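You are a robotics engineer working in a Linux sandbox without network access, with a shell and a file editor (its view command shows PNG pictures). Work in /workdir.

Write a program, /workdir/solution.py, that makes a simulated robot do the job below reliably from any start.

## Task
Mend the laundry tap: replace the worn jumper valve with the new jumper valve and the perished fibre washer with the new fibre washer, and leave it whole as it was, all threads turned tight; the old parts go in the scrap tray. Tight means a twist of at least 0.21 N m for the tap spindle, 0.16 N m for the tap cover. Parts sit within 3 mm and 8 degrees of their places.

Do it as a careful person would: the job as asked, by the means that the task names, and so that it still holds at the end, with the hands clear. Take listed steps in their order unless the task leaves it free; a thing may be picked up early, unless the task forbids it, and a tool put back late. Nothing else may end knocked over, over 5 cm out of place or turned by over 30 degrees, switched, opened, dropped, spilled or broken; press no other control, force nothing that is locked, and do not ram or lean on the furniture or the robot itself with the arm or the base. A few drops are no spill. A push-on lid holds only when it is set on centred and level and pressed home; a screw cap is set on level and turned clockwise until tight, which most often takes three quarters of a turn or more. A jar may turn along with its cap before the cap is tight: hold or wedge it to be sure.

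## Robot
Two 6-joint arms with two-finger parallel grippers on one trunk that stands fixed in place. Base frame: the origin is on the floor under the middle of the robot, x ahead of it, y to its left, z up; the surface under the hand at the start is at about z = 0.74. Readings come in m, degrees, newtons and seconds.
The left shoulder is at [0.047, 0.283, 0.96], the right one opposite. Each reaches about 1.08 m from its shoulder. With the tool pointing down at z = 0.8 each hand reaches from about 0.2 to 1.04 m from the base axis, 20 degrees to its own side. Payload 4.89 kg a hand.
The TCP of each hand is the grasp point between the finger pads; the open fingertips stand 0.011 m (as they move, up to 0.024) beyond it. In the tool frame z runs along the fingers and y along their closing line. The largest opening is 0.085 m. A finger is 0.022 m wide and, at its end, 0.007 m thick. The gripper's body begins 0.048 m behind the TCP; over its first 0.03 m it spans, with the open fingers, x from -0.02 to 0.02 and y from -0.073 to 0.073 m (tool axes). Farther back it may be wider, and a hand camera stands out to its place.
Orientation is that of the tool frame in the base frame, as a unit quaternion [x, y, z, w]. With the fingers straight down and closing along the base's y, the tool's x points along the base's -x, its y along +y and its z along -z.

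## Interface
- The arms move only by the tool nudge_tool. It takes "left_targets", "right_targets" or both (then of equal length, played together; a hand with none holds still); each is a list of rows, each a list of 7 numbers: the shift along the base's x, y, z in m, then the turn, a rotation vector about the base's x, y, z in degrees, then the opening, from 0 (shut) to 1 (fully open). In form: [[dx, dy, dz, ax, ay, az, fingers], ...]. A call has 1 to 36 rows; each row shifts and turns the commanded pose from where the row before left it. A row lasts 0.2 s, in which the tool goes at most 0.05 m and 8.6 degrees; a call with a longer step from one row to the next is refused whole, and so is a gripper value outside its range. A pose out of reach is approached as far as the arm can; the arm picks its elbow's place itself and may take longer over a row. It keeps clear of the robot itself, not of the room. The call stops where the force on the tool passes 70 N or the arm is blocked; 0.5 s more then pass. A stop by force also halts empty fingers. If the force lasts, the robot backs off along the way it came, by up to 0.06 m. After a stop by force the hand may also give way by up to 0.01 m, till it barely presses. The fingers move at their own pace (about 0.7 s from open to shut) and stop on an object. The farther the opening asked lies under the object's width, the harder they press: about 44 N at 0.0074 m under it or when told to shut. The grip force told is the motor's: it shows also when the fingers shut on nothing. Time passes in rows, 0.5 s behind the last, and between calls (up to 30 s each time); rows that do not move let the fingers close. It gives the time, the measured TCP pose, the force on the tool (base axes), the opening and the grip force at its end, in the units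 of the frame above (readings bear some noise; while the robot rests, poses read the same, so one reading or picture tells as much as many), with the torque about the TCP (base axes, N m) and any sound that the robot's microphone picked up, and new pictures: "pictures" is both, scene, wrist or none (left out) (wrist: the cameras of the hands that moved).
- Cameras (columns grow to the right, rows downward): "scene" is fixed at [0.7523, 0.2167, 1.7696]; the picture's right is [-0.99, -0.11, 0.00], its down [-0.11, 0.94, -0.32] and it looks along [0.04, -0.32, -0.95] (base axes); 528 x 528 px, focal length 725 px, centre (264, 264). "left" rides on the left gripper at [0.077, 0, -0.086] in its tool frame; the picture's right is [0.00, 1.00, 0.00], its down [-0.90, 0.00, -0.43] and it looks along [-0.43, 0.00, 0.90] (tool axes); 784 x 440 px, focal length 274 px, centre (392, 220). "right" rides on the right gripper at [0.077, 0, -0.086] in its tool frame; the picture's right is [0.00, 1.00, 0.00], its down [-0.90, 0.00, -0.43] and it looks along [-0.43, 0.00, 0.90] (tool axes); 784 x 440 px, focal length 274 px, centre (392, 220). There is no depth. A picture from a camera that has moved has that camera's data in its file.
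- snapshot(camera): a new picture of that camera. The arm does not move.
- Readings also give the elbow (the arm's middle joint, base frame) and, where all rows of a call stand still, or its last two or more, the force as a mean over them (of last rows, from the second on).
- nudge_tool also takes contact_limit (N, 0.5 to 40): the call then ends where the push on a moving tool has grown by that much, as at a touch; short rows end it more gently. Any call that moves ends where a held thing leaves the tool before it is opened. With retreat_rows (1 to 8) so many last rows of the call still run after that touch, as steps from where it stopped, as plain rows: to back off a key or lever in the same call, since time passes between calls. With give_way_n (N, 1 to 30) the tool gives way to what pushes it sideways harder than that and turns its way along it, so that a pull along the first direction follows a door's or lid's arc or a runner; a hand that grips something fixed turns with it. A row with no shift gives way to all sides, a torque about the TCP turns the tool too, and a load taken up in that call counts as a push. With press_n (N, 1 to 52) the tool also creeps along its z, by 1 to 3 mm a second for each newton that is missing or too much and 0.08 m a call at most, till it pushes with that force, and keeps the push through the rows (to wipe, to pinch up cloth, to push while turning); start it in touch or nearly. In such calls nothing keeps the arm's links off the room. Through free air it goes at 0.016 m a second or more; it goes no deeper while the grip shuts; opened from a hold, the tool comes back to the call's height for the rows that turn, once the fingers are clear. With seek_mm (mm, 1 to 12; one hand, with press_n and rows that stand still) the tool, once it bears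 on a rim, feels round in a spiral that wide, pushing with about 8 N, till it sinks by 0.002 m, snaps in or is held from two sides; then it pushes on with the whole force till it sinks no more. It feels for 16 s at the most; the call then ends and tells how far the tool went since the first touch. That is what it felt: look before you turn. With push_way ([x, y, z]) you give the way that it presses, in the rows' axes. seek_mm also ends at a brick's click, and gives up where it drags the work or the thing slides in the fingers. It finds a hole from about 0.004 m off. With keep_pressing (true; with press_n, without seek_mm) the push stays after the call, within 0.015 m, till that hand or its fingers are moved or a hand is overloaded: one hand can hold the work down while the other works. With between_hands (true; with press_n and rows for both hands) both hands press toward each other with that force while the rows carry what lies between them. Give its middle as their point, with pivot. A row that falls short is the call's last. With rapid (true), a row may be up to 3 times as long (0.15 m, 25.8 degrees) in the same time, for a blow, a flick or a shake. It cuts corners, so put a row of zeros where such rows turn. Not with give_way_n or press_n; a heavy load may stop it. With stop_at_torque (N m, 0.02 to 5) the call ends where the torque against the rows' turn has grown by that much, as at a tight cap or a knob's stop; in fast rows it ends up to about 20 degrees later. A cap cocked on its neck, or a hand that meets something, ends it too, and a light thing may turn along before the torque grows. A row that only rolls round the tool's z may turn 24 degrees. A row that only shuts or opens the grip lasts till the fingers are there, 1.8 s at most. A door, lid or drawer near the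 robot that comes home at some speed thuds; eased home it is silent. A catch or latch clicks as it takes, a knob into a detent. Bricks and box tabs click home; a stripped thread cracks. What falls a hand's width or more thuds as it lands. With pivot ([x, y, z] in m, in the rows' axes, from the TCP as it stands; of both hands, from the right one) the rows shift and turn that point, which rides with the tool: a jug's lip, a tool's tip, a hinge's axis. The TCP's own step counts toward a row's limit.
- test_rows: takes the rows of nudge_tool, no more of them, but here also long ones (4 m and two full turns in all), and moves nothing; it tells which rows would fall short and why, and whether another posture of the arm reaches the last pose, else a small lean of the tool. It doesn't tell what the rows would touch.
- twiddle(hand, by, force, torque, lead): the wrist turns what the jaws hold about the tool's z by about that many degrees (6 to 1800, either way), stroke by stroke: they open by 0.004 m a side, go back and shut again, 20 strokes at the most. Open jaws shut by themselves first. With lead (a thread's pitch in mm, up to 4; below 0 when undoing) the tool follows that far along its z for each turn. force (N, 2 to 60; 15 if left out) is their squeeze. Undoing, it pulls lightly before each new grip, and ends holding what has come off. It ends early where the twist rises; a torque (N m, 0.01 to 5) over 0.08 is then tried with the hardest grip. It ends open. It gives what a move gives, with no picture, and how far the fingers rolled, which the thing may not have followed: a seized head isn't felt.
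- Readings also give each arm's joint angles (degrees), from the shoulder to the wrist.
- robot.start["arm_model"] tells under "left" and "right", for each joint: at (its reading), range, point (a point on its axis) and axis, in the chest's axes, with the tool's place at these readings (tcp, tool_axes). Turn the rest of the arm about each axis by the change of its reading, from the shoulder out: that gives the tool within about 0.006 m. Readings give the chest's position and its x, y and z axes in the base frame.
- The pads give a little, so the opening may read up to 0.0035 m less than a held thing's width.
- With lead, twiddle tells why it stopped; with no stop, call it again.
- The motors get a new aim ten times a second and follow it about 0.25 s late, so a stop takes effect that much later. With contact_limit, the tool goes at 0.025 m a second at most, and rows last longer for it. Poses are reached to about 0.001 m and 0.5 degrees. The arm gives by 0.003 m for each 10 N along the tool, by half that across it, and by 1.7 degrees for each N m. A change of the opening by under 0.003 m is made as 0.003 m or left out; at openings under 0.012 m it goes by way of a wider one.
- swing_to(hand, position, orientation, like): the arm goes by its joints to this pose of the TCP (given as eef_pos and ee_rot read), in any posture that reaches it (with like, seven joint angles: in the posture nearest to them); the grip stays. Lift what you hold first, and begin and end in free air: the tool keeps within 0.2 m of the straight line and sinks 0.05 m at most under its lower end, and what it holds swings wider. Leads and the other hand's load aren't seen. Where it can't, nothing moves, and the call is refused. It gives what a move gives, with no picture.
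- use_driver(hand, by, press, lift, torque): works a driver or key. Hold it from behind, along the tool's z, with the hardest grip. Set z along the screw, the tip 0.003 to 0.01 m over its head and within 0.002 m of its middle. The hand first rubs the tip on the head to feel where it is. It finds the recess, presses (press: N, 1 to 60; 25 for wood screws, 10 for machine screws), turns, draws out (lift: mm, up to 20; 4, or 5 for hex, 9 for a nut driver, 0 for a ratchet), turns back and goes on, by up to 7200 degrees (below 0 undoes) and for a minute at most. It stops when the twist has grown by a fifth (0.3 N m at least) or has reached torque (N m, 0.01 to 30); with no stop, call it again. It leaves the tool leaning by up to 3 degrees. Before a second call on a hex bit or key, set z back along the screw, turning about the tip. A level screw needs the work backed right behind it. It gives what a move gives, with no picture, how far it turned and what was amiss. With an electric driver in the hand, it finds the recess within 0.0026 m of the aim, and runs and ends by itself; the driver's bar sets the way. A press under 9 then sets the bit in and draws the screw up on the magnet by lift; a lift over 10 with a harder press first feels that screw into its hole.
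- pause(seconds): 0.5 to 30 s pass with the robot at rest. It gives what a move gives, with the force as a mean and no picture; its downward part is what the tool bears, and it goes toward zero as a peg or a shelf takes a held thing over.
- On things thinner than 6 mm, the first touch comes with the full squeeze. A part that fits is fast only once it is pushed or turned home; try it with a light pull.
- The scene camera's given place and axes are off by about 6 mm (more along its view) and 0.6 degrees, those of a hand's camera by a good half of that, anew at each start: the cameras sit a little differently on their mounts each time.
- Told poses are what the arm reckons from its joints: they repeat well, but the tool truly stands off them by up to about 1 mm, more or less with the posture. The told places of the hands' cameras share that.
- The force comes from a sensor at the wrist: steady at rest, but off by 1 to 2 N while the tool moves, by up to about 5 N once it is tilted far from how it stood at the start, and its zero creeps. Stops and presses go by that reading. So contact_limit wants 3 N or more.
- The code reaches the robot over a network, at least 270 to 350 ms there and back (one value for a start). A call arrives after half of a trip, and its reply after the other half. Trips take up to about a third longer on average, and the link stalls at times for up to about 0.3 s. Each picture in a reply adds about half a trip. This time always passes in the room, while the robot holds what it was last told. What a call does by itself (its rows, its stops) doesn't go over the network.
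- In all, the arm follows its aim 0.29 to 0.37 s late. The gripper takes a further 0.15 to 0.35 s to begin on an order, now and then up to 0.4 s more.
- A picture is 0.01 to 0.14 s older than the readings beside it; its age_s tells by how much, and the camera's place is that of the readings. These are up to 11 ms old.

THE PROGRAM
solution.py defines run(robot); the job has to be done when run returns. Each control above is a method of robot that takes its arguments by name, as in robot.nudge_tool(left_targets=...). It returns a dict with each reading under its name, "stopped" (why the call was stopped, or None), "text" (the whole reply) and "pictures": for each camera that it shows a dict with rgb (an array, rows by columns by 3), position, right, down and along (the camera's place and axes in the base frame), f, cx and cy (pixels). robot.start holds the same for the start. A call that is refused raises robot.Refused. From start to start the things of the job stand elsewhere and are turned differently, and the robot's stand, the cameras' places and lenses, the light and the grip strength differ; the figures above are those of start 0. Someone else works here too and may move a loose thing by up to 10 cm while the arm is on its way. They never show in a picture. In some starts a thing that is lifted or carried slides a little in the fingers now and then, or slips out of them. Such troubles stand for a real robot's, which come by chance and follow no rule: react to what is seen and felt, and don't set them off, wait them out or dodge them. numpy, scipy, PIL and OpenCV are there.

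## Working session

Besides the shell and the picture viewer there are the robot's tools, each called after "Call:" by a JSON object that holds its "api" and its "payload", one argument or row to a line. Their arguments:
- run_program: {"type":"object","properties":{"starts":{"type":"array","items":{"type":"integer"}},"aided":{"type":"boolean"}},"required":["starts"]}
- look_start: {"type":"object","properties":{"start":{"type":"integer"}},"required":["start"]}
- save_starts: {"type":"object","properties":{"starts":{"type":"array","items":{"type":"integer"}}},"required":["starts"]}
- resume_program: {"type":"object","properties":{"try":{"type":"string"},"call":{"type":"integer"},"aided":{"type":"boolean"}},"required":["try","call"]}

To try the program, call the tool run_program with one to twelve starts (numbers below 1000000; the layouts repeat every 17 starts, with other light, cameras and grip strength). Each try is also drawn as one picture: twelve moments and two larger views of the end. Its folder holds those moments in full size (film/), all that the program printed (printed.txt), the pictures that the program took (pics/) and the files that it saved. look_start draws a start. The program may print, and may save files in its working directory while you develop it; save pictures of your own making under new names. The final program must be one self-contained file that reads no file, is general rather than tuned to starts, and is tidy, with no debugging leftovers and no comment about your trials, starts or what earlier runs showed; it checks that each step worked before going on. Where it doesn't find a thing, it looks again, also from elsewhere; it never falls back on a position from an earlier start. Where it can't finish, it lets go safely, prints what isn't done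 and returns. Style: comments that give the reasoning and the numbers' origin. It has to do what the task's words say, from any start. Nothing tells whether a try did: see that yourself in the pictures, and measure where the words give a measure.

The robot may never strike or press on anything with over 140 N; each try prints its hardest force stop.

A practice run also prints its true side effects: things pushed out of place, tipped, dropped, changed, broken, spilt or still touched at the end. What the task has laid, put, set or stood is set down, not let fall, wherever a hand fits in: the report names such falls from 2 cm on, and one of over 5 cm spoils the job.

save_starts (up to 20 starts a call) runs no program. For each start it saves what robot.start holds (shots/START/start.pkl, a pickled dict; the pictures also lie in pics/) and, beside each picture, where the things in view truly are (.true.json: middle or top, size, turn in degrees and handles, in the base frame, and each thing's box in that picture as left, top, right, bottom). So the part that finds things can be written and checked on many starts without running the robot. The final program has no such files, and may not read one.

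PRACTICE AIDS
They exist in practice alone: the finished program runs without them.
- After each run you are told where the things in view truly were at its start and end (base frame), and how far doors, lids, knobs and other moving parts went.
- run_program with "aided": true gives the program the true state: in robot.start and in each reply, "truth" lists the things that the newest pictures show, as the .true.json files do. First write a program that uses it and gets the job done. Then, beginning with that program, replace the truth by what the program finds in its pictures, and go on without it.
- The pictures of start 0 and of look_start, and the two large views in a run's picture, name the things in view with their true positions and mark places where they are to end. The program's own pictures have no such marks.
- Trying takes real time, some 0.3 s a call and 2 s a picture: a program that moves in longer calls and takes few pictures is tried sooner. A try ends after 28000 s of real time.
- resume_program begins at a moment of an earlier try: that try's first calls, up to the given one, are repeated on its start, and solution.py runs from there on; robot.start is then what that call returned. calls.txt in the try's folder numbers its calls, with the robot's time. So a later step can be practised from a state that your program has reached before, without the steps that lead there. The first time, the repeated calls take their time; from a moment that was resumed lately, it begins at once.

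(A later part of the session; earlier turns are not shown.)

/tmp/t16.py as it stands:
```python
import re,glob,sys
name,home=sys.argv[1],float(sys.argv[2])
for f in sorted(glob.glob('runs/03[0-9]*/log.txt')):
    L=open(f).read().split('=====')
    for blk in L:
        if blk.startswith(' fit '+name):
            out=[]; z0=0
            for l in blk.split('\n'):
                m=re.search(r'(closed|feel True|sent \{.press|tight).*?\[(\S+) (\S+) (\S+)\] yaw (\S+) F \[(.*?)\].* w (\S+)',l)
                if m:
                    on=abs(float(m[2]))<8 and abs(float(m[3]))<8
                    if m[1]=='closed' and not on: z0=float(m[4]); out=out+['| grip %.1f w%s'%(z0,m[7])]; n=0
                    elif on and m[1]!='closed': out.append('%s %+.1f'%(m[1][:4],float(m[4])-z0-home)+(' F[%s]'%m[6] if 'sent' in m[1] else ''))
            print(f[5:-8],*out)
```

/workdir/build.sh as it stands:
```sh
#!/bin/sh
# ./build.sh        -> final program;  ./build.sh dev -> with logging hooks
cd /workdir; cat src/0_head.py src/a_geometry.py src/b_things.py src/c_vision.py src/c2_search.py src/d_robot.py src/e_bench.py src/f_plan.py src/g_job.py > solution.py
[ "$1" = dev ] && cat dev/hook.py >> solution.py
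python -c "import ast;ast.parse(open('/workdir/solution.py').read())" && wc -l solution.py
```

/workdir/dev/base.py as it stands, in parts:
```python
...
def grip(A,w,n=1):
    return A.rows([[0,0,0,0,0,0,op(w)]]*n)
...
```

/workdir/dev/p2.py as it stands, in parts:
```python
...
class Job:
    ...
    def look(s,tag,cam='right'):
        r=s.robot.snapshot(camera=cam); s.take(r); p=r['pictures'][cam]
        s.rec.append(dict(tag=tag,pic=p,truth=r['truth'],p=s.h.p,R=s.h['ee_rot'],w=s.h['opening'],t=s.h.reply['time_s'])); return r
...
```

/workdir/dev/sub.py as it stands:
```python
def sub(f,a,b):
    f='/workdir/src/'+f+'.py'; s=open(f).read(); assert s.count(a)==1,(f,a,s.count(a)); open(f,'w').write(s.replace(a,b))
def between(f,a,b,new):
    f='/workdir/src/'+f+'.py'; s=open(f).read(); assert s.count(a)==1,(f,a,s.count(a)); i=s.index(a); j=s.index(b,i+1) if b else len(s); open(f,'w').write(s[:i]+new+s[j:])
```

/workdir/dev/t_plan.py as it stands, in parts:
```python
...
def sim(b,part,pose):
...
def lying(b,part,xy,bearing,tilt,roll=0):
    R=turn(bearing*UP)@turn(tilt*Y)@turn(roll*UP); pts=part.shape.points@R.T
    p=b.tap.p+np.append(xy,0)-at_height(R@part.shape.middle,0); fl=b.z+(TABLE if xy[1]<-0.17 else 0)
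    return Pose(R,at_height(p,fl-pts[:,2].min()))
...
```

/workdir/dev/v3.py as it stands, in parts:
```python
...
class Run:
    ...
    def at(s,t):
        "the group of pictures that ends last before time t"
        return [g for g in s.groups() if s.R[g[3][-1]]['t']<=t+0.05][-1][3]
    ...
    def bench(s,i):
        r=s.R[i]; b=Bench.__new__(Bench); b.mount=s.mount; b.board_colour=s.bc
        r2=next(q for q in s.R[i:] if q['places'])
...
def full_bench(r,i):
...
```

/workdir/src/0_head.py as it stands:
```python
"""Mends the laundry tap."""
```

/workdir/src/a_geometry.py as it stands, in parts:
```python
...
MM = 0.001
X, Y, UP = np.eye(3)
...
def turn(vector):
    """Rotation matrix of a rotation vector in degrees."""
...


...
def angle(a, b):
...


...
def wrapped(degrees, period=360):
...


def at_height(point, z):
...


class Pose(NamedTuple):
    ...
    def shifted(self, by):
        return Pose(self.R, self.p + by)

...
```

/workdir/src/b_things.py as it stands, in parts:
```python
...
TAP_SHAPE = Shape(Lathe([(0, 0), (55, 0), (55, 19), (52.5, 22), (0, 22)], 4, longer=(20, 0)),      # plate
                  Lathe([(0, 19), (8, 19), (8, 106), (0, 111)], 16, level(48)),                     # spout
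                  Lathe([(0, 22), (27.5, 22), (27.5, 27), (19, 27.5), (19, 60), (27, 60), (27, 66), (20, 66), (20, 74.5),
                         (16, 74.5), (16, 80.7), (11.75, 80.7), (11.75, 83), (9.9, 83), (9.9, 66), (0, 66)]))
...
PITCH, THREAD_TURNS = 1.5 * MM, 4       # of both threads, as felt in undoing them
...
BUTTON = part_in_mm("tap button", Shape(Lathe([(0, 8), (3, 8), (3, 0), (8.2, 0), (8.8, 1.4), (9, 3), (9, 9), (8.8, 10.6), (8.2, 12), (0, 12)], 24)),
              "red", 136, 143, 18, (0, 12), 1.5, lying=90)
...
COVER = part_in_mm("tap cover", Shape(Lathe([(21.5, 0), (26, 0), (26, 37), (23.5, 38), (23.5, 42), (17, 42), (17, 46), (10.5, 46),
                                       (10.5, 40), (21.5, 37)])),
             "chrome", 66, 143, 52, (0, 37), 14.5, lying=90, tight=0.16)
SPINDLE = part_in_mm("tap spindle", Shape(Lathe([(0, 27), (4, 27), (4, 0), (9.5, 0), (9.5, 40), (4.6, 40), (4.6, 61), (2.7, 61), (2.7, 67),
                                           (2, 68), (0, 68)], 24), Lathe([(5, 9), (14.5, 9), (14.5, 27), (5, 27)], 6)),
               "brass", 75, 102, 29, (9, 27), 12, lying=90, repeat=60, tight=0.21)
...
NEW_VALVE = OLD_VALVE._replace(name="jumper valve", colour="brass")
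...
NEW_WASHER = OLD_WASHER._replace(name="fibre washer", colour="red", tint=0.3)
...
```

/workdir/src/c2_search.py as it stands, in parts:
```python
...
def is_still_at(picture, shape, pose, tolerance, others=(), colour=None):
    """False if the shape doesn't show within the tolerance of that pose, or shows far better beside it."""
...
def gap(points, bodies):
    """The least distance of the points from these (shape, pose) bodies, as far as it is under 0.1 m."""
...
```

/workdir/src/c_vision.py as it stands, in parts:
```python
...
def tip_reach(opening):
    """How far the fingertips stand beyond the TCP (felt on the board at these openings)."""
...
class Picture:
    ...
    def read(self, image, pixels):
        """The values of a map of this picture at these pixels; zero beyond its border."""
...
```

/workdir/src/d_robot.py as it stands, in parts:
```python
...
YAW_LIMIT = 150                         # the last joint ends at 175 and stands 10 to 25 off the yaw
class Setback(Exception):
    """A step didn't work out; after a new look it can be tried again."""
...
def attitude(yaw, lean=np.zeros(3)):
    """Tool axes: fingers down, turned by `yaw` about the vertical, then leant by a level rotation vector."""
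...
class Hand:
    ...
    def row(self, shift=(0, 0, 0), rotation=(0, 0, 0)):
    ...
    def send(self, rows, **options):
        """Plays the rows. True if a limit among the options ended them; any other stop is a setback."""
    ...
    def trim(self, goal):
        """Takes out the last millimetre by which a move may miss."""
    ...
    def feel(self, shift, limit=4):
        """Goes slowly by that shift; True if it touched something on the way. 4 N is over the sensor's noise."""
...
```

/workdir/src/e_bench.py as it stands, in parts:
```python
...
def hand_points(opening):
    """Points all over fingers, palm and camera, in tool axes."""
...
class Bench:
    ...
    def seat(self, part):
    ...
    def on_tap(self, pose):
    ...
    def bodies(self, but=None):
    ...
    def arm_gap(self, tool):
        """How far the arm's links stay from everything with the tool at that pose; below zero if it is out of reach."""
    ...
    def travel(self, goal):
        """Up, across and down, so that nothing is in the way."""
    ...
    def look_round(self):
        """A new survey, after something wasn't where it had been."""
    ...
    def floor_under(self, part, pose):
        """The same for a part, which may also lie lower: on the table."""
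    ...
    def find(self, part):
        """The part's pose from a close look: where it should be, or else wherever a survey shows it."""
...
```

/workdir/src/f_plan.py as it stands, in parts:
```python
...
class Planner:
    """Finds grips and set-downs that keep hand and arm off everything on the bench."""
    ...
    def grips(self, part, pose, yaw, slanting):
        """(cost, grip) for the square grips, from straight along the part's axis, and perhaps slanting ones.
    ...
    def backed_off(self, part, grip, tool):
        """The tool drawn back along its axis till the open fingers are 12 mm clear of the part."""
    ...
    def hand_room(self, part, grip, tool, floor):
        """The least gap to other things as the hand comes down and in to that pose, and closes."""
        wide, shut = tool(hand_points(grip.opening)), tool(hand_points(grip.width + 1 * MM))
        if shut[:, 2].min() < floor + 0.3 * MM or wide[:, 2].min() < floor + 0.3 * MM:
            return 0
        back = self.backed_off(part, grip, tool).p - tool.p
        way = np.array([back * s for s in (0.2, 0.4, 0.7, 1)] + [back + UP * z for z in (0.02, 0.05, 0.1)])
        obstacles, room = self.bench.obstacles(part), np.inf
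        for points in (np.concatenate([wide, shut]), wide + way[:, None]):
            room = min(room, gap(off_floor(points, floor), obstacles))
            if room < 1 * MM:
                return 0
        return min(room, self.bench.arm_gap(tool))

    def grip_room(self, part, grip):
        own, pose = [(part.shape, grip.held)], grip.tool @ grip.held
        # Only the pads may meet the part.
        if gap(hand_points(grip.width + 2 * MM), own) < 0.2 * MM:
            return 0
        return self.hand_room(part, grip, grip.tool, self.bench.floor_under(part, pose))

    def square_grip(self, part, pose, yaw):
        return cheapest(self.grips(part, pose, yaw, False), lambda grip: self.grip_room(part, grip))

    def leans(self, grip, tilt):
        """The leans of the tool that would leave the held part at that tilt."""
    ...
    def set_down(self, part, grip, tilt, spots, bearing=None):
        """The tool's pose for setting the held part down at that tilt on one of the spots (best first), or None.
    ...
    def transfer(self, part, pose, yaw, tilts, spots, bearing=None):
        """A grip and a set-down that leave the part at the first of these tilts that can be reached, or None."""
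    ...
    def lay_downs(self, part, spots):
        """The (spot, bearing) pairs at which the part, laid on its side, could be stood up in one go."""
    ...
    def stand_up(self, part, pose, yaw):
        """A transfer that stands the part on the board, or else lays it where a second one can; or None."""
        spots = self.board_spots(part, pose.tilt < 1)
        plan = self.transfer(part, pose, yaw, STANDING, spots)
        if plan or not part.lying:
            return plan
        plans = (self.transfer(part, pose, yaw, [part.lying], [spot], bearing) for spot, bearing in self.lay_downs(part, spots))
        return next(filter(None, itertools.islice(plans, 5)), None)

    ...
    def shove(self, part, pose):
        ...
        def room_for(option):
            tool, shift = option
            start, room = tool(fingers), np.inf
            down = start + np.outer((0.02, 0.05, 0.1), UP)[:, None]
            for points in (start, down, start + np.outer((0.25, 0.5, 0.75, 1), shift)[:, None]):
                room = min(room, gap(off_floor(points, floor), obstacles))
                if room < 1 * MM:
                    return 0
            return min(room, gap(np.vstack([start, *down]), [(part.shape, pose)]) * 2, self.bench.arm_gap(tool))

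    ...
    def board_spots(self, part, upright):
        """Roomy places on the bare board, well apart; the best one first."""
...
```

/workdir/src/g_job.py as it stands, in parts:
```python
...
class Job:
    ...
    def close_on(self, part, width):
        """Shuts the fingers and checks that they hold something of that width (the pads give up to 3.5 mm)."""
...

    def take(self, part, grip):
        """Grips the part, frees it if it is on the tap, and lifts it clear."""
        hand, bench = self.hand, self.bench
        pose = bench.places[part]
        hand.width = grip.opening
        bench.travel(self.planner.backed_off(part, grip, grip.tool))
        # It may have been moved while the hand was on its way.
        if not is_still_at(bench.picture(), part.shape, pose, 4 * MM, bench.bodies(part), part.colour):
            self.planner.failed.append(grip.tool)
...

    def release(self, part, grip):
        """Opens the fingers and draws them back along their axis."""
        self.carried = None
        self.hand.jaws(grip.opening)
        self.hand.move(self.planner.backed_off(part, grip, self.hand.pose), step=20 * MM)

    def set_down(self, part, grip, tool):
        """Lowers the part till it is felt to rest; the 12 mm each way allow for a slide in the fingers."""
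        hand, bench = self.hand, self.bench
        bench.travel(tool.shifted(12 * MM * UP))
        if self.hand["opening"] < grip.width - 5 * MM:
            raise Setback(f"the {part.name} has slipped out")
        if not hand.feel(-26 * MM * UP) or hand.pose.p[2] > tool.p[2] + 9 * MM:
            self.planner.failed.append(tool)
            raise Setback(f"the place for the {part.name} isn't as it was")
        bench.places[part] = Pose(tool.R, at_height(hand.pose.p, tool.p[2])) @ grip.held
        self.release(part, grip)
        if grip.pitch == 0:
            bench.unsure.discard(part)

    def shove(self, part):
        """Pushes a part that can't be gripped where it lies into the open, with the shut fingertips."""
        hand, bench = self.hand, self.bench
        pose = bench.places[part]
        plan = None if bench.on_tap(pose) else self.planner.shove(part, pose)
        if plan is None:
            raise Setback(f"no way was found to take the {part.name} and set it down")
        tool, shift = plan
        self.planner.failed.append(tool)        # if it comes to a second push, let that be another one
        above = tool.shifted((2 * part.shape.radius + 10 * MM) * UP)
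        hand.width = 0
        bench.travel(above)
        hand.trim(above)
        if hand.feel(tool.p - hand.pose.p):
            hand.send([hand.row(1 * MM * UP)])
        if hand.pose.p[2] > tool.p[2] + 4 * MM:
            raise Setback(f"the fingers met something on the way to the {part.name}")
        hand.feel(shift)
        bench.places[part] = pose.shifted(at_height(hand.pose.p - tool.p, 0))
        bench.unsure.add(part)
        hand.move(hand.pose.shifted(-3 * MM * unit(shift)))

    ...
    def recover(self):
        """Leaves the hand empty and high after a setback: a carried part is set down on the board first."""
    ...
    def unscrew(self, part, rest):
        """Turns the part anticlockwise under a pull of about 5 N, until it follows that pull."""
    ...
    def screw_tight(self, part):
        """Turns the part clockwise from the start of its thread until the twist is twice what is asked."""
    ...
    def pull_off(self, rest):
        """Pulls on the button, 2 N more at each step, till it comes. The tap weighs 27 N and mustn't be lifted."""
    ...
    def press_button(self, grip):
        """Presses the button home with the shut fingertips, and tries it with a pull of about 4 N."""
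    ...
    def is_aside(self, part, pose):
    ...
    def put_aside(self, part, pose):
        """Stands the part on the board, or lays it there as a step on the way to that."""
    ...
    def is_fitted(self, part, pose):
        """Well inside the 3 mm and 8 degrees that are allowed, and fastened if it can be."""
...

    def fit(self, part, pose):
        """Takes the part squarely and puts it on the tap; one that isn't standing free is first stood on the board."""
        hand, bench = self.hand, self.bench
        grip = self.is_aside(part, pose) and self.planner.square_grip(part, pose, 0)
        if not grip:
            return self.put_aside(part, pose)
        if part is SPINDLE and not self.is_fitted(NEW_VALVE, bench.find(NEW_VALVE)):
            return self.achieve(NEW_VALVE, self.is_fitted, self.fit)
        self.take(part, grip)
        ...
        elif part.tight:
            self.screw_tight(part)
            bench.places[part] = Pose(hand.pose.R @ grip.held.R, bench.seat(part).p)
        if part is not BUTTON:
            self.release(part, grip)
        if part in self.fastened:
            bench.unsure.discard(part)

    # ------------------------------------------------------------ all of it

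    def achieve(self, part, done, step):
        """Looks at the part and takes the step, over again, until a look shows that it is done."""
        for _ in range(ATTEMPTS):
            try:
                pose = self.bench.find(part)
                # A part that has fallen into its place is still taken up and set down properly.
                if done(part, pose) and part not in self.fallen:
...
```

```bash
cd /workdir; cat > /tmp/t18.py <<'EOF'
exec(open('/workdir/dev/t_plan.py').read())
r=Run('034_start252'); idx=r.at(164.1); b,sv=full_bench(r,idx[0]); part=BUTTON; P=Planner(b)
print('leaflet',(b.leaflet.p-b.tap.p)/MM,b.leaflet.yaw)
for xy in ((-17,-233),(24,-211),(55,-201)):
    pose=Pose(turn(180*Y),b.tap.p+np.array([*xy,3])*MM); b.places[part]=pose
    G=list(P.grips(part,pose,0,True)); ok=[(c,g) for c,g in G if P.grip_room(part,g)>1*MM]
    print(xy,len(G),len(ok),sorted({abs(g.pitch) for c,g in ok}))
    print(sorted({(round(angle(g.tool.axis,-UP)),round(Pose(g.tool.R).bearing/15)*15) for c,g in ok}))
    sp=P.board_spots(part,False); print([np.round((s-b.tap.p)[:2]/MM).tolist() for s in sp])
    print([(np.round((s-b.tap.p)[:2]/MM).tolist(),be) for s,be in P.lay_downs(part,sp)])
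    for tilt in (90,180):
        print(tilt,bool(P.transfer(part,pose,0,[tilt],sp)))
EOF
python /tmp/t18.py
```

```text
Still running in the background as job /tmp/bash_jobs.1000/9d1e7f03be19 (pid 24713).
```

```bash
sleep 20; cat /tmp/bash_jobs.1000/9d1e7f03be19/stdout /tmp/bash_jobs.1000/9d1e7f03be19/stderr; kill -- -$(cat /tmp/bash_jobs.1000/9d1e7f03be19/pid)
```

```text
(no output)
```

```bash
cd /workdir; cat > /tmp/t18.py <<'EOF'
exec(open('/workdir/dev/t_plan.py').read())
r=Run('034_start252'); idx=r.at(164.1); b,sv=full_bench(r,idx[0]); part=BUTTON; P=Planner(b)
print('leaflet',(b.leaflet.p-b.tap.p)/MM,b.leaflet.yaw)
for xy in ((-17,-233),(55,-201)):
    pose=Pose(turn(180*Y),b.tap.p+np.array([*xy,3])*MM); b.places[part]=pose; t=time.time()
    G=list(P.grips(part,pose,0,True)); ok=[(c,g) for c,g in G[::13] if P.grip_room(part,g)>1*MM]
    print(xy,len(G),len(ok),sorted({abs(g.pitch) for c,g in ok}),time.time()-t)
    print(sorted({(round(angle(g.tool.axis,-UP)),round(Pose(g.tool.R).bearing/15)*15) for c,g in ok}))
    sp=P.board_spots(part,False); print([np.round((s-b.tap.p)[:2]/MM).tolist() for s in sp])
    print([(np.round((s-b.tap.p)[:2]/MM).tolist(),be) for s,be in P.lay_downs(part,sp)],time.time()-t)
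    for c,g in ok:
        if P.leans(g,90): print('  ',g.pitch,np.round(g.held.p/MM),P.leans(g,90),bool(P.set_down(part,g,90,sp[:1])),end=';')
EOF
timeout 300 python -u /tmp/t18.py
```

```text
leaflet [ -80. -260.   -9.] 6.000000000000001
(-17, -233) 5796 39 [132, 138, 144, 150, 156, 162, 168, 174] 1.9769794940948486
[(6, -90), (12, -120), (12, -105), (12, -90), (12, -60), (18, -105), (18, -90), (18, -75), (18, -60), (24, -90), (24, -75), (24, -60), (24, -45), (30, -105), (30, -75), (36, -120), (36, -105), (36, -90), (36, -75), (36, -60), (42, -105), (42, -90), (42, -75), (48, -120), (48, -75), (48, -60)]
[[-143.0, 60.0], [-137.0, -30.0], [-182.0, 72.0], [-134.0, 21.0], [-53.0, -117.0], [-278.0, -24.0], [-11.0, -117.0], [-281.0, -66.0]]
[([-143.0, 60.0], 120), ([-143.0, 60.0], 180), ([-143.0, 60.0], 75), ([-137.0, -30.0], 120), ([-137.0, -30.0], 180), ([-137.0, -30.0], 75), ([-182.0, 72.0], 120), ([-182.0, 72.0], 180), ([-182.0, 72.0], 75), ([-134.0, 21.0], 120), ([-134.0, 21.0], 180), ([-134.0, 21.0], 75)] 125.56195902824402
   138 [ 4.  0. 14.] [48.0] False;   144 [ 0. -0. 18.] [54.0] False;   144 [ 3.  0. 15.] [54.0] False;   150 [ 1.  0. 16.] [60.0] False;   -144 [-0.  0. 18.] [-54.0] False;   -132 [-2.  0. 16.] [-42.0] False;   -150 [ 1.  0. 18.] [-60.0] False;   -144 [-3.  0. 15.] [-54.0] False;   -132 [-4.  0. 14.] [-42.0] False;   -144 [-5.  0. 14.] [-54.0] False;   -138 [-1.  0. 17.] [-48.0] False;   -150 [-2. -0. 16.] [-60.0] False;   -138 [-3.  0. 16.] [-48.0] False;   -144 [-0. -0. 18.] [-54.0] False;   -132 [-1. -0. 18.] [-42.0] False;   138 [-0.  0. 19.] [48.0] False;   150 [ 5.  0. 14.] [60.0] False;(55, -201) 5796 141 [126, 138, 144, 150, 156, 162, 168, 174] 3.075087308883667
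[(6, -165), (6, -150), (6, -135), (6, -120), (6, -105), (6, -90), (6, -75), (6, -60), (6, -45), (6, -30), (12, -165), (12, -150), (12, -135), (12, -120), (12, -105), (12, -90), (12, -75), (12, -60), (12, -45), (12, -30), (18, -165), (18, -150), (18, -135), (18, -120), (18, -105), (18, -90), (18, -75), (18, -60), (18, -45), (18, -30), (18, -15), (24, -150), (24, -135), (24, -120), (24, -105), (24, -90), (24, -75), (24, -60), (24, -45), (24, -30), (30, -120), (30, -105), (30, -75), (30, -60), (30, -45), (30, -30), (36, -105), (36, -90), (36, -75), (36, -60), (36, -45), (36, -30), (42, -105), (42, -90), (42, -45), (42, -30), (54, -45)]
[[-143.0, 60.0], [-137.0, -30.0], [-182.0, 72.0], [-134.0, 21.0], [-53.0, -117.0], [-278.0, -24.0], [-11.0, -117.0], [-281.0, -66.0]]
[([-143.0, 60.0], 120), ([-143.0, 60.0], 180), ([-143.0, 60.0], 75), ([-137.0, -30.0], 120), ([-137.0, -30.0], 180), ([-137.0, -30.0], 75), ([-182.0, 72.0], 120), ([-182.0, 72.0], 180), ([-182.0, 72.0], 75), ([-134.0, 21.0], 120), ([-134.0, 21.0], 180), ([-134.0, 21.0], 75)] 130.78564167022705
   138 [ 4.  0. 14.] [48.0] False;   144 [ 0. -0. 18.] [54.0] False;   144 [ 3. -0. 15.] [54.0] False;   150 [ 1.  0. 16.] [60.0] False;   150 [ 4.  0. 15.] [60.0] False;   -150 [-1.  0. 16.] [-60.0] False;   -138 [-1.  0. 17.] [-48.0] False;   -150 [-2.  0. 16.] [-60.0] False;   -138 [-4.  0. 14.] [-48.0] False;   -126 [-4.  0. 14.] [-36.0] False;   -150 [-5.  0. 14.] [-60.0] False;   -144 [-0.  0. 18.] [-54.0] False;   -150 [ 1.  0. 18.] [-60.0] False;   -144 [-3.  0. 15.] [-54.0] False;   -144 [-5.  0. 14.] [-54.0] False;   -138 [-1.  0. 17.] [-48.0] False;   -150 [-2.  0. 16.] [-60.0] False;   -138 [-3.  0. 16.] [-48.0] False;   -150 [-4. -0. 15.] [-60.0] False;   138 [ 3.  0. 16.] [48.0] False;   144 [ 0. -0. 18.] [54.0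] False;   144 [ 2. -0. 16.] [54.0] False;   150 [ 1.  0. 16.] [60.0] False;   144 [ 5.  0. 14.] [54.0] False;   150 [ 2.  0. 16.] [60.0] False;   150 [ 5. -0. 14.] [60.0] False;
```

```bash
cd /workdir; cat > /tmp/e.py <<'EOF'
exec(open('/workdir/dev/sub.py').read())
sub('f_plan','''        plans = (self.transfer(part, pose, yaw, [part.lying], [spot], bearing) for spot, bearing in self.lay_downs(part, spots))
''','''        # One that stands on its head likewise tips the last 12 degrees onto its side.
        tilts = [part.lying, part.lying + 12] if pose.tilt > 135 else [part.lying]
        plans = (self.transfer(part, pose, yaw, tilts, [spot], bearing) for spot, bearing in self.lay_downs(part, spots))
''')
sub('f_plan','''        return min(room, self.bench.arm_gap(tool))

    def grip_room''','''        return min(room, self.arm_room(tool.shifted(back), tool))

    def arm_room(self, entry, tool):
        """The arm's least gap at that pose, and high above the place from which the hand comes in."""
        return min(map(self.bench.arm_gap, (tool, Pose(entry.R, at_height(entry.p, self.bench.high)))))

    def grip_room''')
sub('f_plan','''* 2, self.bench.arm_gap(tool))''','''* 2, self.arm_room(tool, tool))''')
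between('f_plan','    def grip_room','    def square_grip','''    def grip_room(self, part, grip):
        own, pose = [(part.shape, grip.held)], grip.tool @ grip.held
        # Only the pads may meet the part, and on their way in they have to pass its wider places.
        if gap(hand_points(grip.width + 2 * MM), own) < 0.2 * MM:
            return 0
        passing = gap(hand_points(grip.opening) - np.outer(np.arange(0, 30, 6) * MM, UP)[:, None], own)
        return min(1.5 * passing, self.hand_room(part, grip, grip.tool, self.bench.floor_under(part, pose)))

''')
EOF
python /tmp/e.py; cat > /tmp/t19.py <<'EOF'
exec(open('/workdir/dev/t_plan.py').read())
r=Run('034_start252'); idx=r.at(164.1); b,sv=full_bench(r,idx[0]); P=Planner(b); keep=dict(b.places)
for part,xy in ((BUTTON,(-17,-233)),(BUTTON,(-100,-60)),(COVER,(-110,-60)))[int(sys.argv[1])::2]:
    pose=lying(b,part,np.array(xy)*MM,0,180); print(part.name,xy,sim(b,part,pose)); b.places=dict(keep)
EOF
(timeout 500 python -u /tmp/t19.py 0 >/tmp/o1 2>&1 & timeout 500 python -u /tmp/t19.py 1 > /tmp/o2 2>&1; wait); cat /tmp/o1 /tmp/o2
```

```text
tap button (-17, -233) (3, ['lean 24 pitch 156 -> [-140.   55.] lean 54 tilt 102 b 120 (18s)', 'lean 12 pitch 90 -> [-140.   55.] lean 0 tilt 90 b 120 (21s)', 'lean 24 pitch 66 -> [-143.   59.] lean 54 tilt 12 b 105 (8s)'])
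tap cover (-110, -60) (2, ['lean 36 pitch 144 -> [-132.   40.] lean 54 tilt 90 b 120 (5s)', 'lean 42 pitch -48 -> [-143.   60.] lean 48 tilt 0 b -157 (3s)'])
tap button (-100, -60) (2, ['lean 60 pitch -120 -> [-140.   55.] lean 30 tilt 90 b 120 (16s)', 'lean 24 pitch 66 -> [-143.   59.] lean 54 tilt 12 b 105 (8s)'])
```

```bash
cd /workdir; cat > /tmp/e.py <<'EOF'
exec(open('/workdir/dev/sub.py').read())
between('g_job','    def take(self','    def release','''    def give_up(self, tool, why):
        """The setback of having been at that tool pose to no avail; the planner will shun it."""
        self.planner.failed.append(tool)
        return Setback(why)

    def take(self, part, grip):
        """Grips the part, frees it if it is on the tap, and lifts it clear. Gives the grip as it came out."""
        hand, bench = self.hand, self.bench
        pose, entry = bench.places[part], self.planner.backed_off(part, grip, grip.tool)
        hand.width = grip.opening
        bench.travel(entry)
        if np.linalg.norm(entry.p - hand.pose.p) > 10 * MM:
            raise self.give_up(grip.tool, f"the arm doesn't get to the {part.name}")
        # It may have been moved while the hand was on its way.
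        if not is_still_at(bench.picture(), part.shape, pose, 4 * MM, bench.bodies(part), part.colour):
            raise self.give_up(grip.tool, f"the {part.name} is no longer where it was")
        hand.trim(entry)
        touched = hand.feel(grip.tool.p - hand.pose.p)
        if np.linalg.norm(grip.tool.p - hand.pose.p) > 4 * MM:
            raise self.give_up(grip.tool, f"the fingers met something on the way to the {part.name}")
        # Fingertips that have come down on the board stay just above it.
        hand.trim(Pose(grip.tool.R, at_height(grip.tool.p, hand.pose.p[2] + 0.5 * MM)) if touched else grip.tool)
        bench.unsure.add(part)
        self.fastened.discard(part)
        rest = hand["force"][2]
        self.close_on(part, grip.width)
        grip = grip._replace(held=grip.held.shifted((grip.tool.p - hand.pose.p) @ grip.tool.axis * UP))
        seated = bench.on_tap(pose) and pose.tilt < 1
        if seated and part.tight:
            self.unscrew(part, rest)
        elif seated and part is BUTTON:
            self.pull_off(rest)
        # Slowly till it is past what it sat on, so that a part that jams doesn't lift the tap.
        rise = bench.z + part.entry - pose.p[2] if bench.on_tap(pose) else 20 * MM
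        if hand.feel((max(rise, 0) + 5 * MM) * UP, limit=12):
            raise Setback(f"the {part.name} doesn't come free")
        self.carried = part, grip
        return grip

''')
sub('g_job','''            self.planner.failed.append(tool)
            raise Setback(f"the place for''','''            raise self.give_up(tool, f"the place for''')
between('g_job','    def fit(self','    # ------------------------------------------------------------ all','''    def lower_into_place(self, part, grip, home):
        """Lowers the held part till the tool is at `home`, feeling for the way in where it meets a rim."""
        hand = self.hand

        def lower():
            hand.feel((home.p[2] - hand.pose.p[2] - 4 * MM) * UP)
            return hand.pose.p[2] - home.p[2]

        short, small = lower(), part in (NEW_WASHER, BUTTON)
        # A washer that was picked off the board hangs at the very fingertips, and a push would flip it out.
        by_the_tips = grip.held.p[2] > part.tips + tip_reach(grip.width) + 2 * MM
        for count in range(0 if by_the_tips else 3):
            # On their rims washer and button are only 1 to 2 mm short, which a slide in the fingers can hide.
            if short < (0.9 if small else 2.5) * MM and (count or not small):
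                break
            hand.send([hand.row()], press_n=8, seek_mm=3)
            before, short = short, lower()
            if short > before - 0.3 * MM:       # more of that would only drag the tap along
                break
        # A threaded part that is this far in can't topple, and its turns will tell whether it has caught.
        if short > (6 if part.tight else 3) * MM:
            raise Setback(f"the {part.name} doesn't go into its place")

    def fit(self, part, pose):
        """Takes the part squarely and puts it on the tap; one that isn't standing free is first stood on the board."""
        hand, bench = self.hand, self.bench
        on_its_rim = part is NEW_WASHER and bench.on_tap(pose) and pose.tilt < 10
        grip = (on_its_rim or self.is_aside(part, pose)) and self.planner.square_grip(part, pose, 0)
        if not grip:
            return self.put_aside(part, pose)
        # The spindle hides valve and washer for good, so they get a last look.
        for under in (NEW_VALVE, NEW_WASHER) if part is SPINDLE else ():
            bench.unsure.add(under)
            if not self.is_fitted(under, bench.find(under)):
                return self.achieve(under, self.is_fitted, self.fit)
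        grip = self.take(part, grip)
        yaw = YAW_LIMIT if part.tight else wrapped(bench.tap.yaw + self.handle_yaw, 90)
        home = Pose(attitude(yaw), bench.seat(part).p + (grip.held.p[2] + PITCH * THREAD_TURNS * bool(part.tight)) * UP)
        above = Pose(home.R, at_height(home.p, bench.z + part.entry + grip.held.p[2] + 12 * MM))
        bench.travel(above)
        hand.trim(above)
        picture, held = bench.picture(), hand.pose @ grip.held
        # Of the valve too little shows between the pads; a slide of it is felt instead.
        if part is not NEW_VALVE and not is_still_at(picture, part.shape, held, 2 * MM, colour=part.colour):
            raise Setback(f"the {part.name} has slid in the fingers")
        if not is_still_at(picture, TAP_SHAPE, bench.tap, 4 * MM, [(part.shape, held), *bench.bodies(part)[1:]]):
            self.recover()
            bench.look_round()
            raise Setback("the tap is no longer where it was")
        self.lower_into_place(part, grip, home)
        self.carried = None
        bench.places[part] = Pose(home.R @ grip.held.R, bench.seat(part).p)
        if part is BUTTON:
            self.press_button(grip)
        elif part.tight:
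            self.screw_tight(part)
            bench.places[part] = Pose(hand.pose.R @ grip.held.R, bench.seat(part).p)
        if part is not BUTTON:
            self.release(part, grip)
        if part in self.fastened:
            bench.unsure.discard(part)

''')
EOF
python /tmp/e.py; python /tmp/t16.py "tap button" 136 | cut -c1-150 | head -40;  python /tmp/t16.py "cross handle" 116 | cut -c1-150 | head -40; python /tmp/t16.py "jumper valve" 66 | cut -c1-150 | head -50
```

```text
030_start17 | grip 25.4 w18.0 feel +1.3 sent +1.4 F[1.9 0.8 1.4] feel +1.4 feel +11.8 sent +9.9 F[-6.5 -0.4 48.4] feel +10.7 sent +10.0 F[-6.3 -3.0 47
030_start20 | grip 26.2 w17.5 feel +6.6 sent +1.0 F[-0.3 -0.3 1.3] feel +1.0 feel +10.8 sent +9.2 F[-9.7 -3.4 48.7] feel +9.7 sent +9.0 F[-9.1 -3.0 46
030_start21 | grip 25.7 w18.0 feel +1.4 sent +1.5 F[0.4 -1.2 0.8] feel +1.5 feel +11.6 sent +10.0 F[-8.6 -1.9 47.3] feel +10.4 sent +9.9 F[-8.5 -0.7 4
030_start22 | grip 26.4 w18.0 feel +1.3 sent +1.3 F[1.9 1.6 1.0] feel +1.3 feel +11.0 sent +8.8 F[-8.9 -2.9 48.1] feel +9.7 sent +9.2 F[-9.0 -2.6 46.6
030_start23 | grip 24.9 w17.9 feel +6.1 sent +1.4 F[-1.4 -0.3 0.7] feel +1.5 feel +12.3 sent +10.6 F[-9.6 -2.4 49.0] feel +11.1 sent +10.7 F[-9.0 -1.9
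030_start24 | grip 25.5 w17.9 feel +4.8 sent +1.7 F[-0.2 -1.1 0.1] feel +1.7 feel +11.7 sent +9.9 F[-9.5 -2.9 47.0] feel +10.7 sent +10.1 F[-8.8 -2.9 
030_start32 | grip 25.3 w17.5 feel +1.4 sent +1.7 F[1.4 0.9 -0.1] feel +1.7 feel +12.2 sent +10.4 F[-8.3 -2.7 47.6] feel +11.0 sent +10.5 F[-8.4 -2.8 
032_start205 | grip 25.5 w18.1 feel +3.7 sent +1.5 F[-0.2 -1.6 1.2] feel +1.5 feel +11.8 sent +9.9 F[-10.2 -3.5 46.5] feel +10.6 sent +10.0 F[-10.4 -3
032_start206 | grip 25.5 w18.0 feel +1.6 sent +1.6 F[1.4 0.7 0.1] feel +1.6 feel +11.8 sent +10.0 F[-6.9 -2.5 48.8] feel +10.5 sent +9.7 F[-9.4 -3.9 4
032_start214 | grip 26.1 w18.0 feel +6.1 sent +1.4 F[0.5 0.1 0.6] feel +1.4 feel +11.0 sent +9.1 F[-9.9 -2.7 47.3] feel +9.8 sent +9.3 F[-9.4 -3.1 48.
032_start216 | grip 25.7 w18.1 feel +5.9 sent +1.5 F[0.3 0.1 1.7] feel +1.5 feel +11.4 sent +9.8 F[-6.8 -2.3 46.2] feel +10.2 sent +9.7 F[-9.9 -3.7 48
032_start218 | grip 25.7 w17.9 feel +1.3 sent +1.4 F[0.8 2.5 1.3] feel +1.4 feel +11.7 sent +9.7 F[-7.4 -0.6 49.2] feel +10.3 sent +9.7 F[-10.5 -1.6 4
032_start219 | grip 25.8 w18.0 feel +5.3 sent +1.4 F[0.8 1.1 -0.8] feel +1.3 feel +11.4 sent +9.7 F[-9.0 -2.2 47.8] feel +10.2 sent +9.7 F[-8.8 -2.5 4
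032_start220 | grip 25.9 w18.0 feel +1.3 sent +1.5 F[0.1 1.0 1.7] feel +1.5 feel +11.2 sent +9.7 F[-9.7 -3.3 48.9] feel +10.3 sent +9.8 F[-9.2 -2.2 47
032_start230 | grip 25.6 w18.1 feel +1.5 sent +1.6 F[0.6 -1.1 0.7] feel +1.6 feel +11.5 sent +9.9 F[-8.7 -3.6 47.4] feel +10.4 sent +9.8 F[-9.3 -4.2 4
033_start240 | grip 25.6 w17.5 feel +1.3 sent +1.5 F[1.5 1.1 -0.7] feel +1.4 feel +11.8 sent +9.7 F[-8.5 -1.6 47.8] feel +10.4 sent +9.9 F[-8.2 -2.0 4
033_start241
033_start242 | grip 24.9 w18.0 feel +1.4 sent +1.6 F[0.5 -0.8 0.5] feel +1.6 feel +12.4 sent +10.6 F[-7.9 -2.2 47.5] feel +11.0 sent +10.5 F[-8.0 -1.8
033_start244 | grip 25.3 w18.0 feel +1.4 sent +1.6 F[1.8 1.0 1.2] feel +1.5 feel +11.9 sent +10.3 F[-8.2 -2.3 47.7] feel +10.8 sent +10.3 F[-8.6 -3.3 
033_start248 | grip 25.4 w18.0 | grip 25.7 w18.0 feel +1.5 sent +1.6 F[1.9 0.9 0.0] feel +1.6 feel +11.4 sent +9.6 F[-7.6 -2.7 47.4] feel +10.2 sent +
033_start249 | grip 25.0 w18.0 feel +5.9 sent +1.6 F[0.4 -2.6 1.5] feel +1.6 feel +12.2 sent +10.3 F[-9.4 -3.6 48.8] feel +11.1 sent +10.4 F[-8.6 -3.4
033_start250 | grip 25.0 w18.0 feel +1.6 sent +1.6 F[0.8 0.7 1.0] feel +1.6 feel +12.4 sent +10.5 F[-9.3 -1.0 48.4] feel +11.1 sent +10.4 F[-9.1 -3.7 
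033_start251 | grip 25.7 w18.0 | grip 16.8 w17.6 | grip 25.6 w17.6 feel +1.3 sent +1.4 F[-0.1 -0.8 3.0] feel +1.4 feel +11.4 sent +9.7 F[-9.2 -3.9 48.
034_start253 | grip 17.0 w18.0 | grip 25.0 w18.0 feel +1.3 sent +1.3 F[-0.8 -0.7 1.8] feel +1.3 feel +12.2 sent +10.4 F[-10.8 -3.3 49.3] feel +11.2 se
034_start254 | grip 25.9 w17.9 feel +1.2 sent +1.3 F[1.5 1.0 1.8] feel +1.3 feel +11.3 sent +9.6 F[-8.7 -3.1 48.2] feel +10.4 sent +9.5 F[-9.3 -2.8 48
034_start255 | grip 24.9 w18.1 feel +1.6 sent +1.5 F[-1.2 -0.4 0.8] feel +1.5 feel +12.2 sent +10.6 F[-7.4 -2.7 47.9] feel +11.0 sent +10.5 F[-7.1 -2.
034_start256 | grip 24.9 w17.9 feel +5.5 sent +1.7 F[0.3 0.3 0.7] feel +1.7 feel +12.3 sent +10.7 F[-9.9 -3.1 47.5] feel +11.2 sent +10.7 F[-9.3 -3.0 
034_start257 | grip 26.4 w18.0 feel +1.3 sent +1.5 F[2.4 -0.3 -0.6] feel +1.5 feel +10.6 sent +9.0 F[-7.3 -3.4 48.0] feel +9.4 sent +8.9 F[-8.5 -1.6 4
034_start258 | grip 25.3 w17.9 feel +1.4 sent +1.7 F[0.7 0.0 0.7] feel +1.7 feel +11.6 sent +10.0 F[-9.9 -2.3 48.4] feel +10.6 sent +9.9 F[-9.6 -4.5 4
034_start259 | grip 25.3 w17.9 feel +1.3 sent +1.2 F[-1.2 2.0 1.3] feel +1.2 feel +11.9 sent +10.2 F[-8.7 -1.9 47.2] feel +11.0 sent +10.2 F[-9.5 -2.2
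034_start260 | grip 25.6 w18.0 | grip 26.0 w18.0 feel +1.4 sent +1.4 F[0.0 -0.4 1.0] feel +1.4 feel +11.4 sent +9.6 F[-8.8 -3.5 47.4] feel +10.2 sent 
034_start261 | grip 24.8 w17.9 feel +6.9 sent +1.5 F[-0.8 0.1 1.4] feel +1.5 feel +12.6 sent +11.0 F[-10.7 -0.4 47.1] feel +11.2 sent +10.7 F[-8.8 -2.
034_start262 | grip 25.4 w17.8 feel +1.2 sent +1.4 F[-1.2 -0.6 2.8] feel +1.4 feel +11.6 sent +10.0 F[-9.4 -1.4 47.4] feel +10.6 sent +9.9 F[-9.6 -1.8
034_start263 | grip 25.7 w17.9 | grip 25.5 w17.5 feel +6.7 sent +1.5 F[0.1 -0.8 1.7] feel +1.5 feel +11.7 sent +10.0 F[-8.4 -3.5 47.6] feel +10.4 sent
030_start17 | grip 20.9 w58.0 feel +0.1
030_start20 | grip 21.2 w58.0 feel +5.8 sent +1.1 F[-1.6 -0.4 1.3] feel +1.0
030_start21 | grip 21.3 w58.0 feel -0.2
030_start22 | grip 21.0 w58.0 feel +0.0
030_start23 | grip 21.3 w58.0 feel +0.2
030_start24 | grip 20.6 w58.0 feel +0.2
030_start32 | grip 20.4 w58.1 feel +2.1
032_start205 | grip 21.3 w58.0 feel -0.1
032_start206 | grip 20.8 w58.0 feel +19.7 sent -0.1 F[2.3 1.3 0.4] feel -0.1
032_start214 | grip 21.6 w58.0 feel +0.0
032_start216 | grip 21.3 w58.0 feel +21.3 sent +1.0 F[-0.2 -0.2 1.5] feel +1.0
032_start218 | grip 20.9 w57.9 feel -0.2
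032_start219 | grip 20.8 w58.1 feel +0.0
032_start220 | grip 21.5 w58.0 feel +0.1
032_start230 | grip 21.0 w58.0 feel -0.5
033_start240 | grip 21.4 w58.1 feel -0.2
033_start241 | grip 21.6 w58.1 | grip 21.5 w58.1 feel -0.1
033_start242 | grip 20.8 w58.0 feel +0.0
033_start243 | grip 20.5 w57.6
033_start244 | grip 20.7 w58.0 feel -0.3
033_start248 | grip 20.8 w58.0 feel +0.1
033_start249 | grip 21.0 w58.0 feel +19.5 sent -0.1 F[1.3 0.2 1.5] feel -0.1
033_start250 | grip 21.0 w57.9 | grip 20.7 w57.9 feel -0.1
033_start251 | grip 21.2 w58.0 feel -0.0
034_start253 | grip 21.3 w58.0 feel -0.4
034_start254 | grip 21.5 w57.9 feel +0.3
034_start255 | grip 21.1 w58.1 | grip 44.9 w58.1 | grip 21.2 w58.1 feel -0.2
034_start256 | grip 21.1 w57.9 feel -0.2
034_start257 | grip 21.4 w58.0 feel -0.2
034_start258 | grip 21.4 w58.0 feel -0.2
034_start259 | grip 20.5 w57.6 feel -0.3
034_start260 | grip 21.9 w58.0 feel -0.1
034_start261 | grip 21.5 w58.0 feel +19.0 sent +0.0 F[-0.6 0.3 1.5] feel +0.0
034_start262 | grip 21.6 w58.1 | grip 21.3 w58.1 feel -0.1
034_start263 | grip 21.1 w58.1 feel -0.2
030_start17 | grip 43.9 w6.5 feel -0.4
030_start20 | grip 44.2 w6.5 feel -0.1
030_start21 | grip 44.5 w6.5 feel -0.1
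030_start22 | grip 44.0 w6.4 feel -0.1
030_start23 | grip 44.6 w6.0 feel +0.0
030_start24 | grip 44.5 w6.5 feel -0.2
030_start26 | grip 17.7 w6.5 | grip 25.6 w6.5 | grip 25.7 w6.5 | grip 26.6 w6.5 | grip 25.2 w6.5 | grip 25.4 w6.5 | grip 25.7 w6.5 | grip 26.7 w6.5
030_start32 | grip 30.5 w6.5 | grip 44.4 w6.5 feel -0.1
032_start205 | grip 44.3 w6.4 feel +0.0
032_start206 | grip 44.0 w6.5 feel +0.1
032_start212 | grip 43.9 w6.3 feel +0.0
032_start214 | grip 44.8 w6.4 feel -0.4
032_start216 | grip 43.8 w6.1 feel +0.1
032_start218 | grip 44.9 w6.1 feel +0.0
032_start219 | grip 44.2 w5.9 feel -0.2
032_start220 | grip 44.7 w6.5 feel -0.1
032_start230 | grip 44.5 w6.4 feel -0.4
033_start240 | grip 45.0 w6.5 feel -0.1
033_start241 | grip 45.1 w6.3 feel -0.1
033_start242 | grip 44.2 w6.4 feel -0.1
033_start243 | grip 45.0 w6.4 feel +0.4
033_start244 | grip 44.5 w6.0 feel -0.1
033_start246 | grip 44.7 w6.5
033_start247 | grip 44.6 w6.4
033_start248 | grip 45.2 w6.5 feel -0.3
033_start249 | grip 44.6 w6.4 feel +0.0
033_start250 | grip 43.9 w6.0 feel -0.2
033_start251 | grip 44.0 w6.4 feel -0.1
034_start253 | grip 44.1 w6.4 feel -0.1
034_start254 | grip 44.0 w6.4 feel +0.0
034_start255 | grip 44.2 w6.5 feel -0.8
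034_start256 | grip 44.4 w6.4 feel -0.2
034_start257 | grip 44.0 w6.5 feel -0.3
034_start258 | grip 43.4 w6.4 | grip 28.8 w6.0 | grip 26.5 w6.4 | grip 43.9 w6.4 feel +0.0
034_start259 | grip 44.4 w6.4 | grip 66.5 w6.4 feel -22.1
034_start260 | grip 44.9 w6.4 feel +0.0
034_start261 | grip 44.4 w5.9 feel -0.2
034_start262 | grip 44.4 w6.3 feel -0.4
034_start263 | grip 44.0 w6.5 feel -0.2
```

```bash
cd /workdir; cat > /tmp/e.py <<'EOF'
exec(open('/workdir/dev/sub.py').read())
sub('g_job','''        short, small = lower(), part in (NEW_WASHER, BUTTON)
''','''        short = lower()
''')
between('g_job','            # On their rims washer','            hand.send([hand.row()], press_n=8','''            # On their rims washer and button are only 2 and 4 mm short, which a slide in the fingers can hide.
            in_doubt = count == 0 and part in (NEW_WASHER, BUTTON)
            if short < (0.9 if part is NEW_WASHER else 2.5) * MM and not in_doubt:
                break
''')
sub('g_job','''        self.planner.failed.append(tool)        # if it comes to a second push, let that be another one
''','''        self.planner.failed.append(tool)        # a second push, if need be, is to be another one
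''')
EOF
python /tmp/e.py; ./build.sh dev
```

```text
1854 solution.py
```

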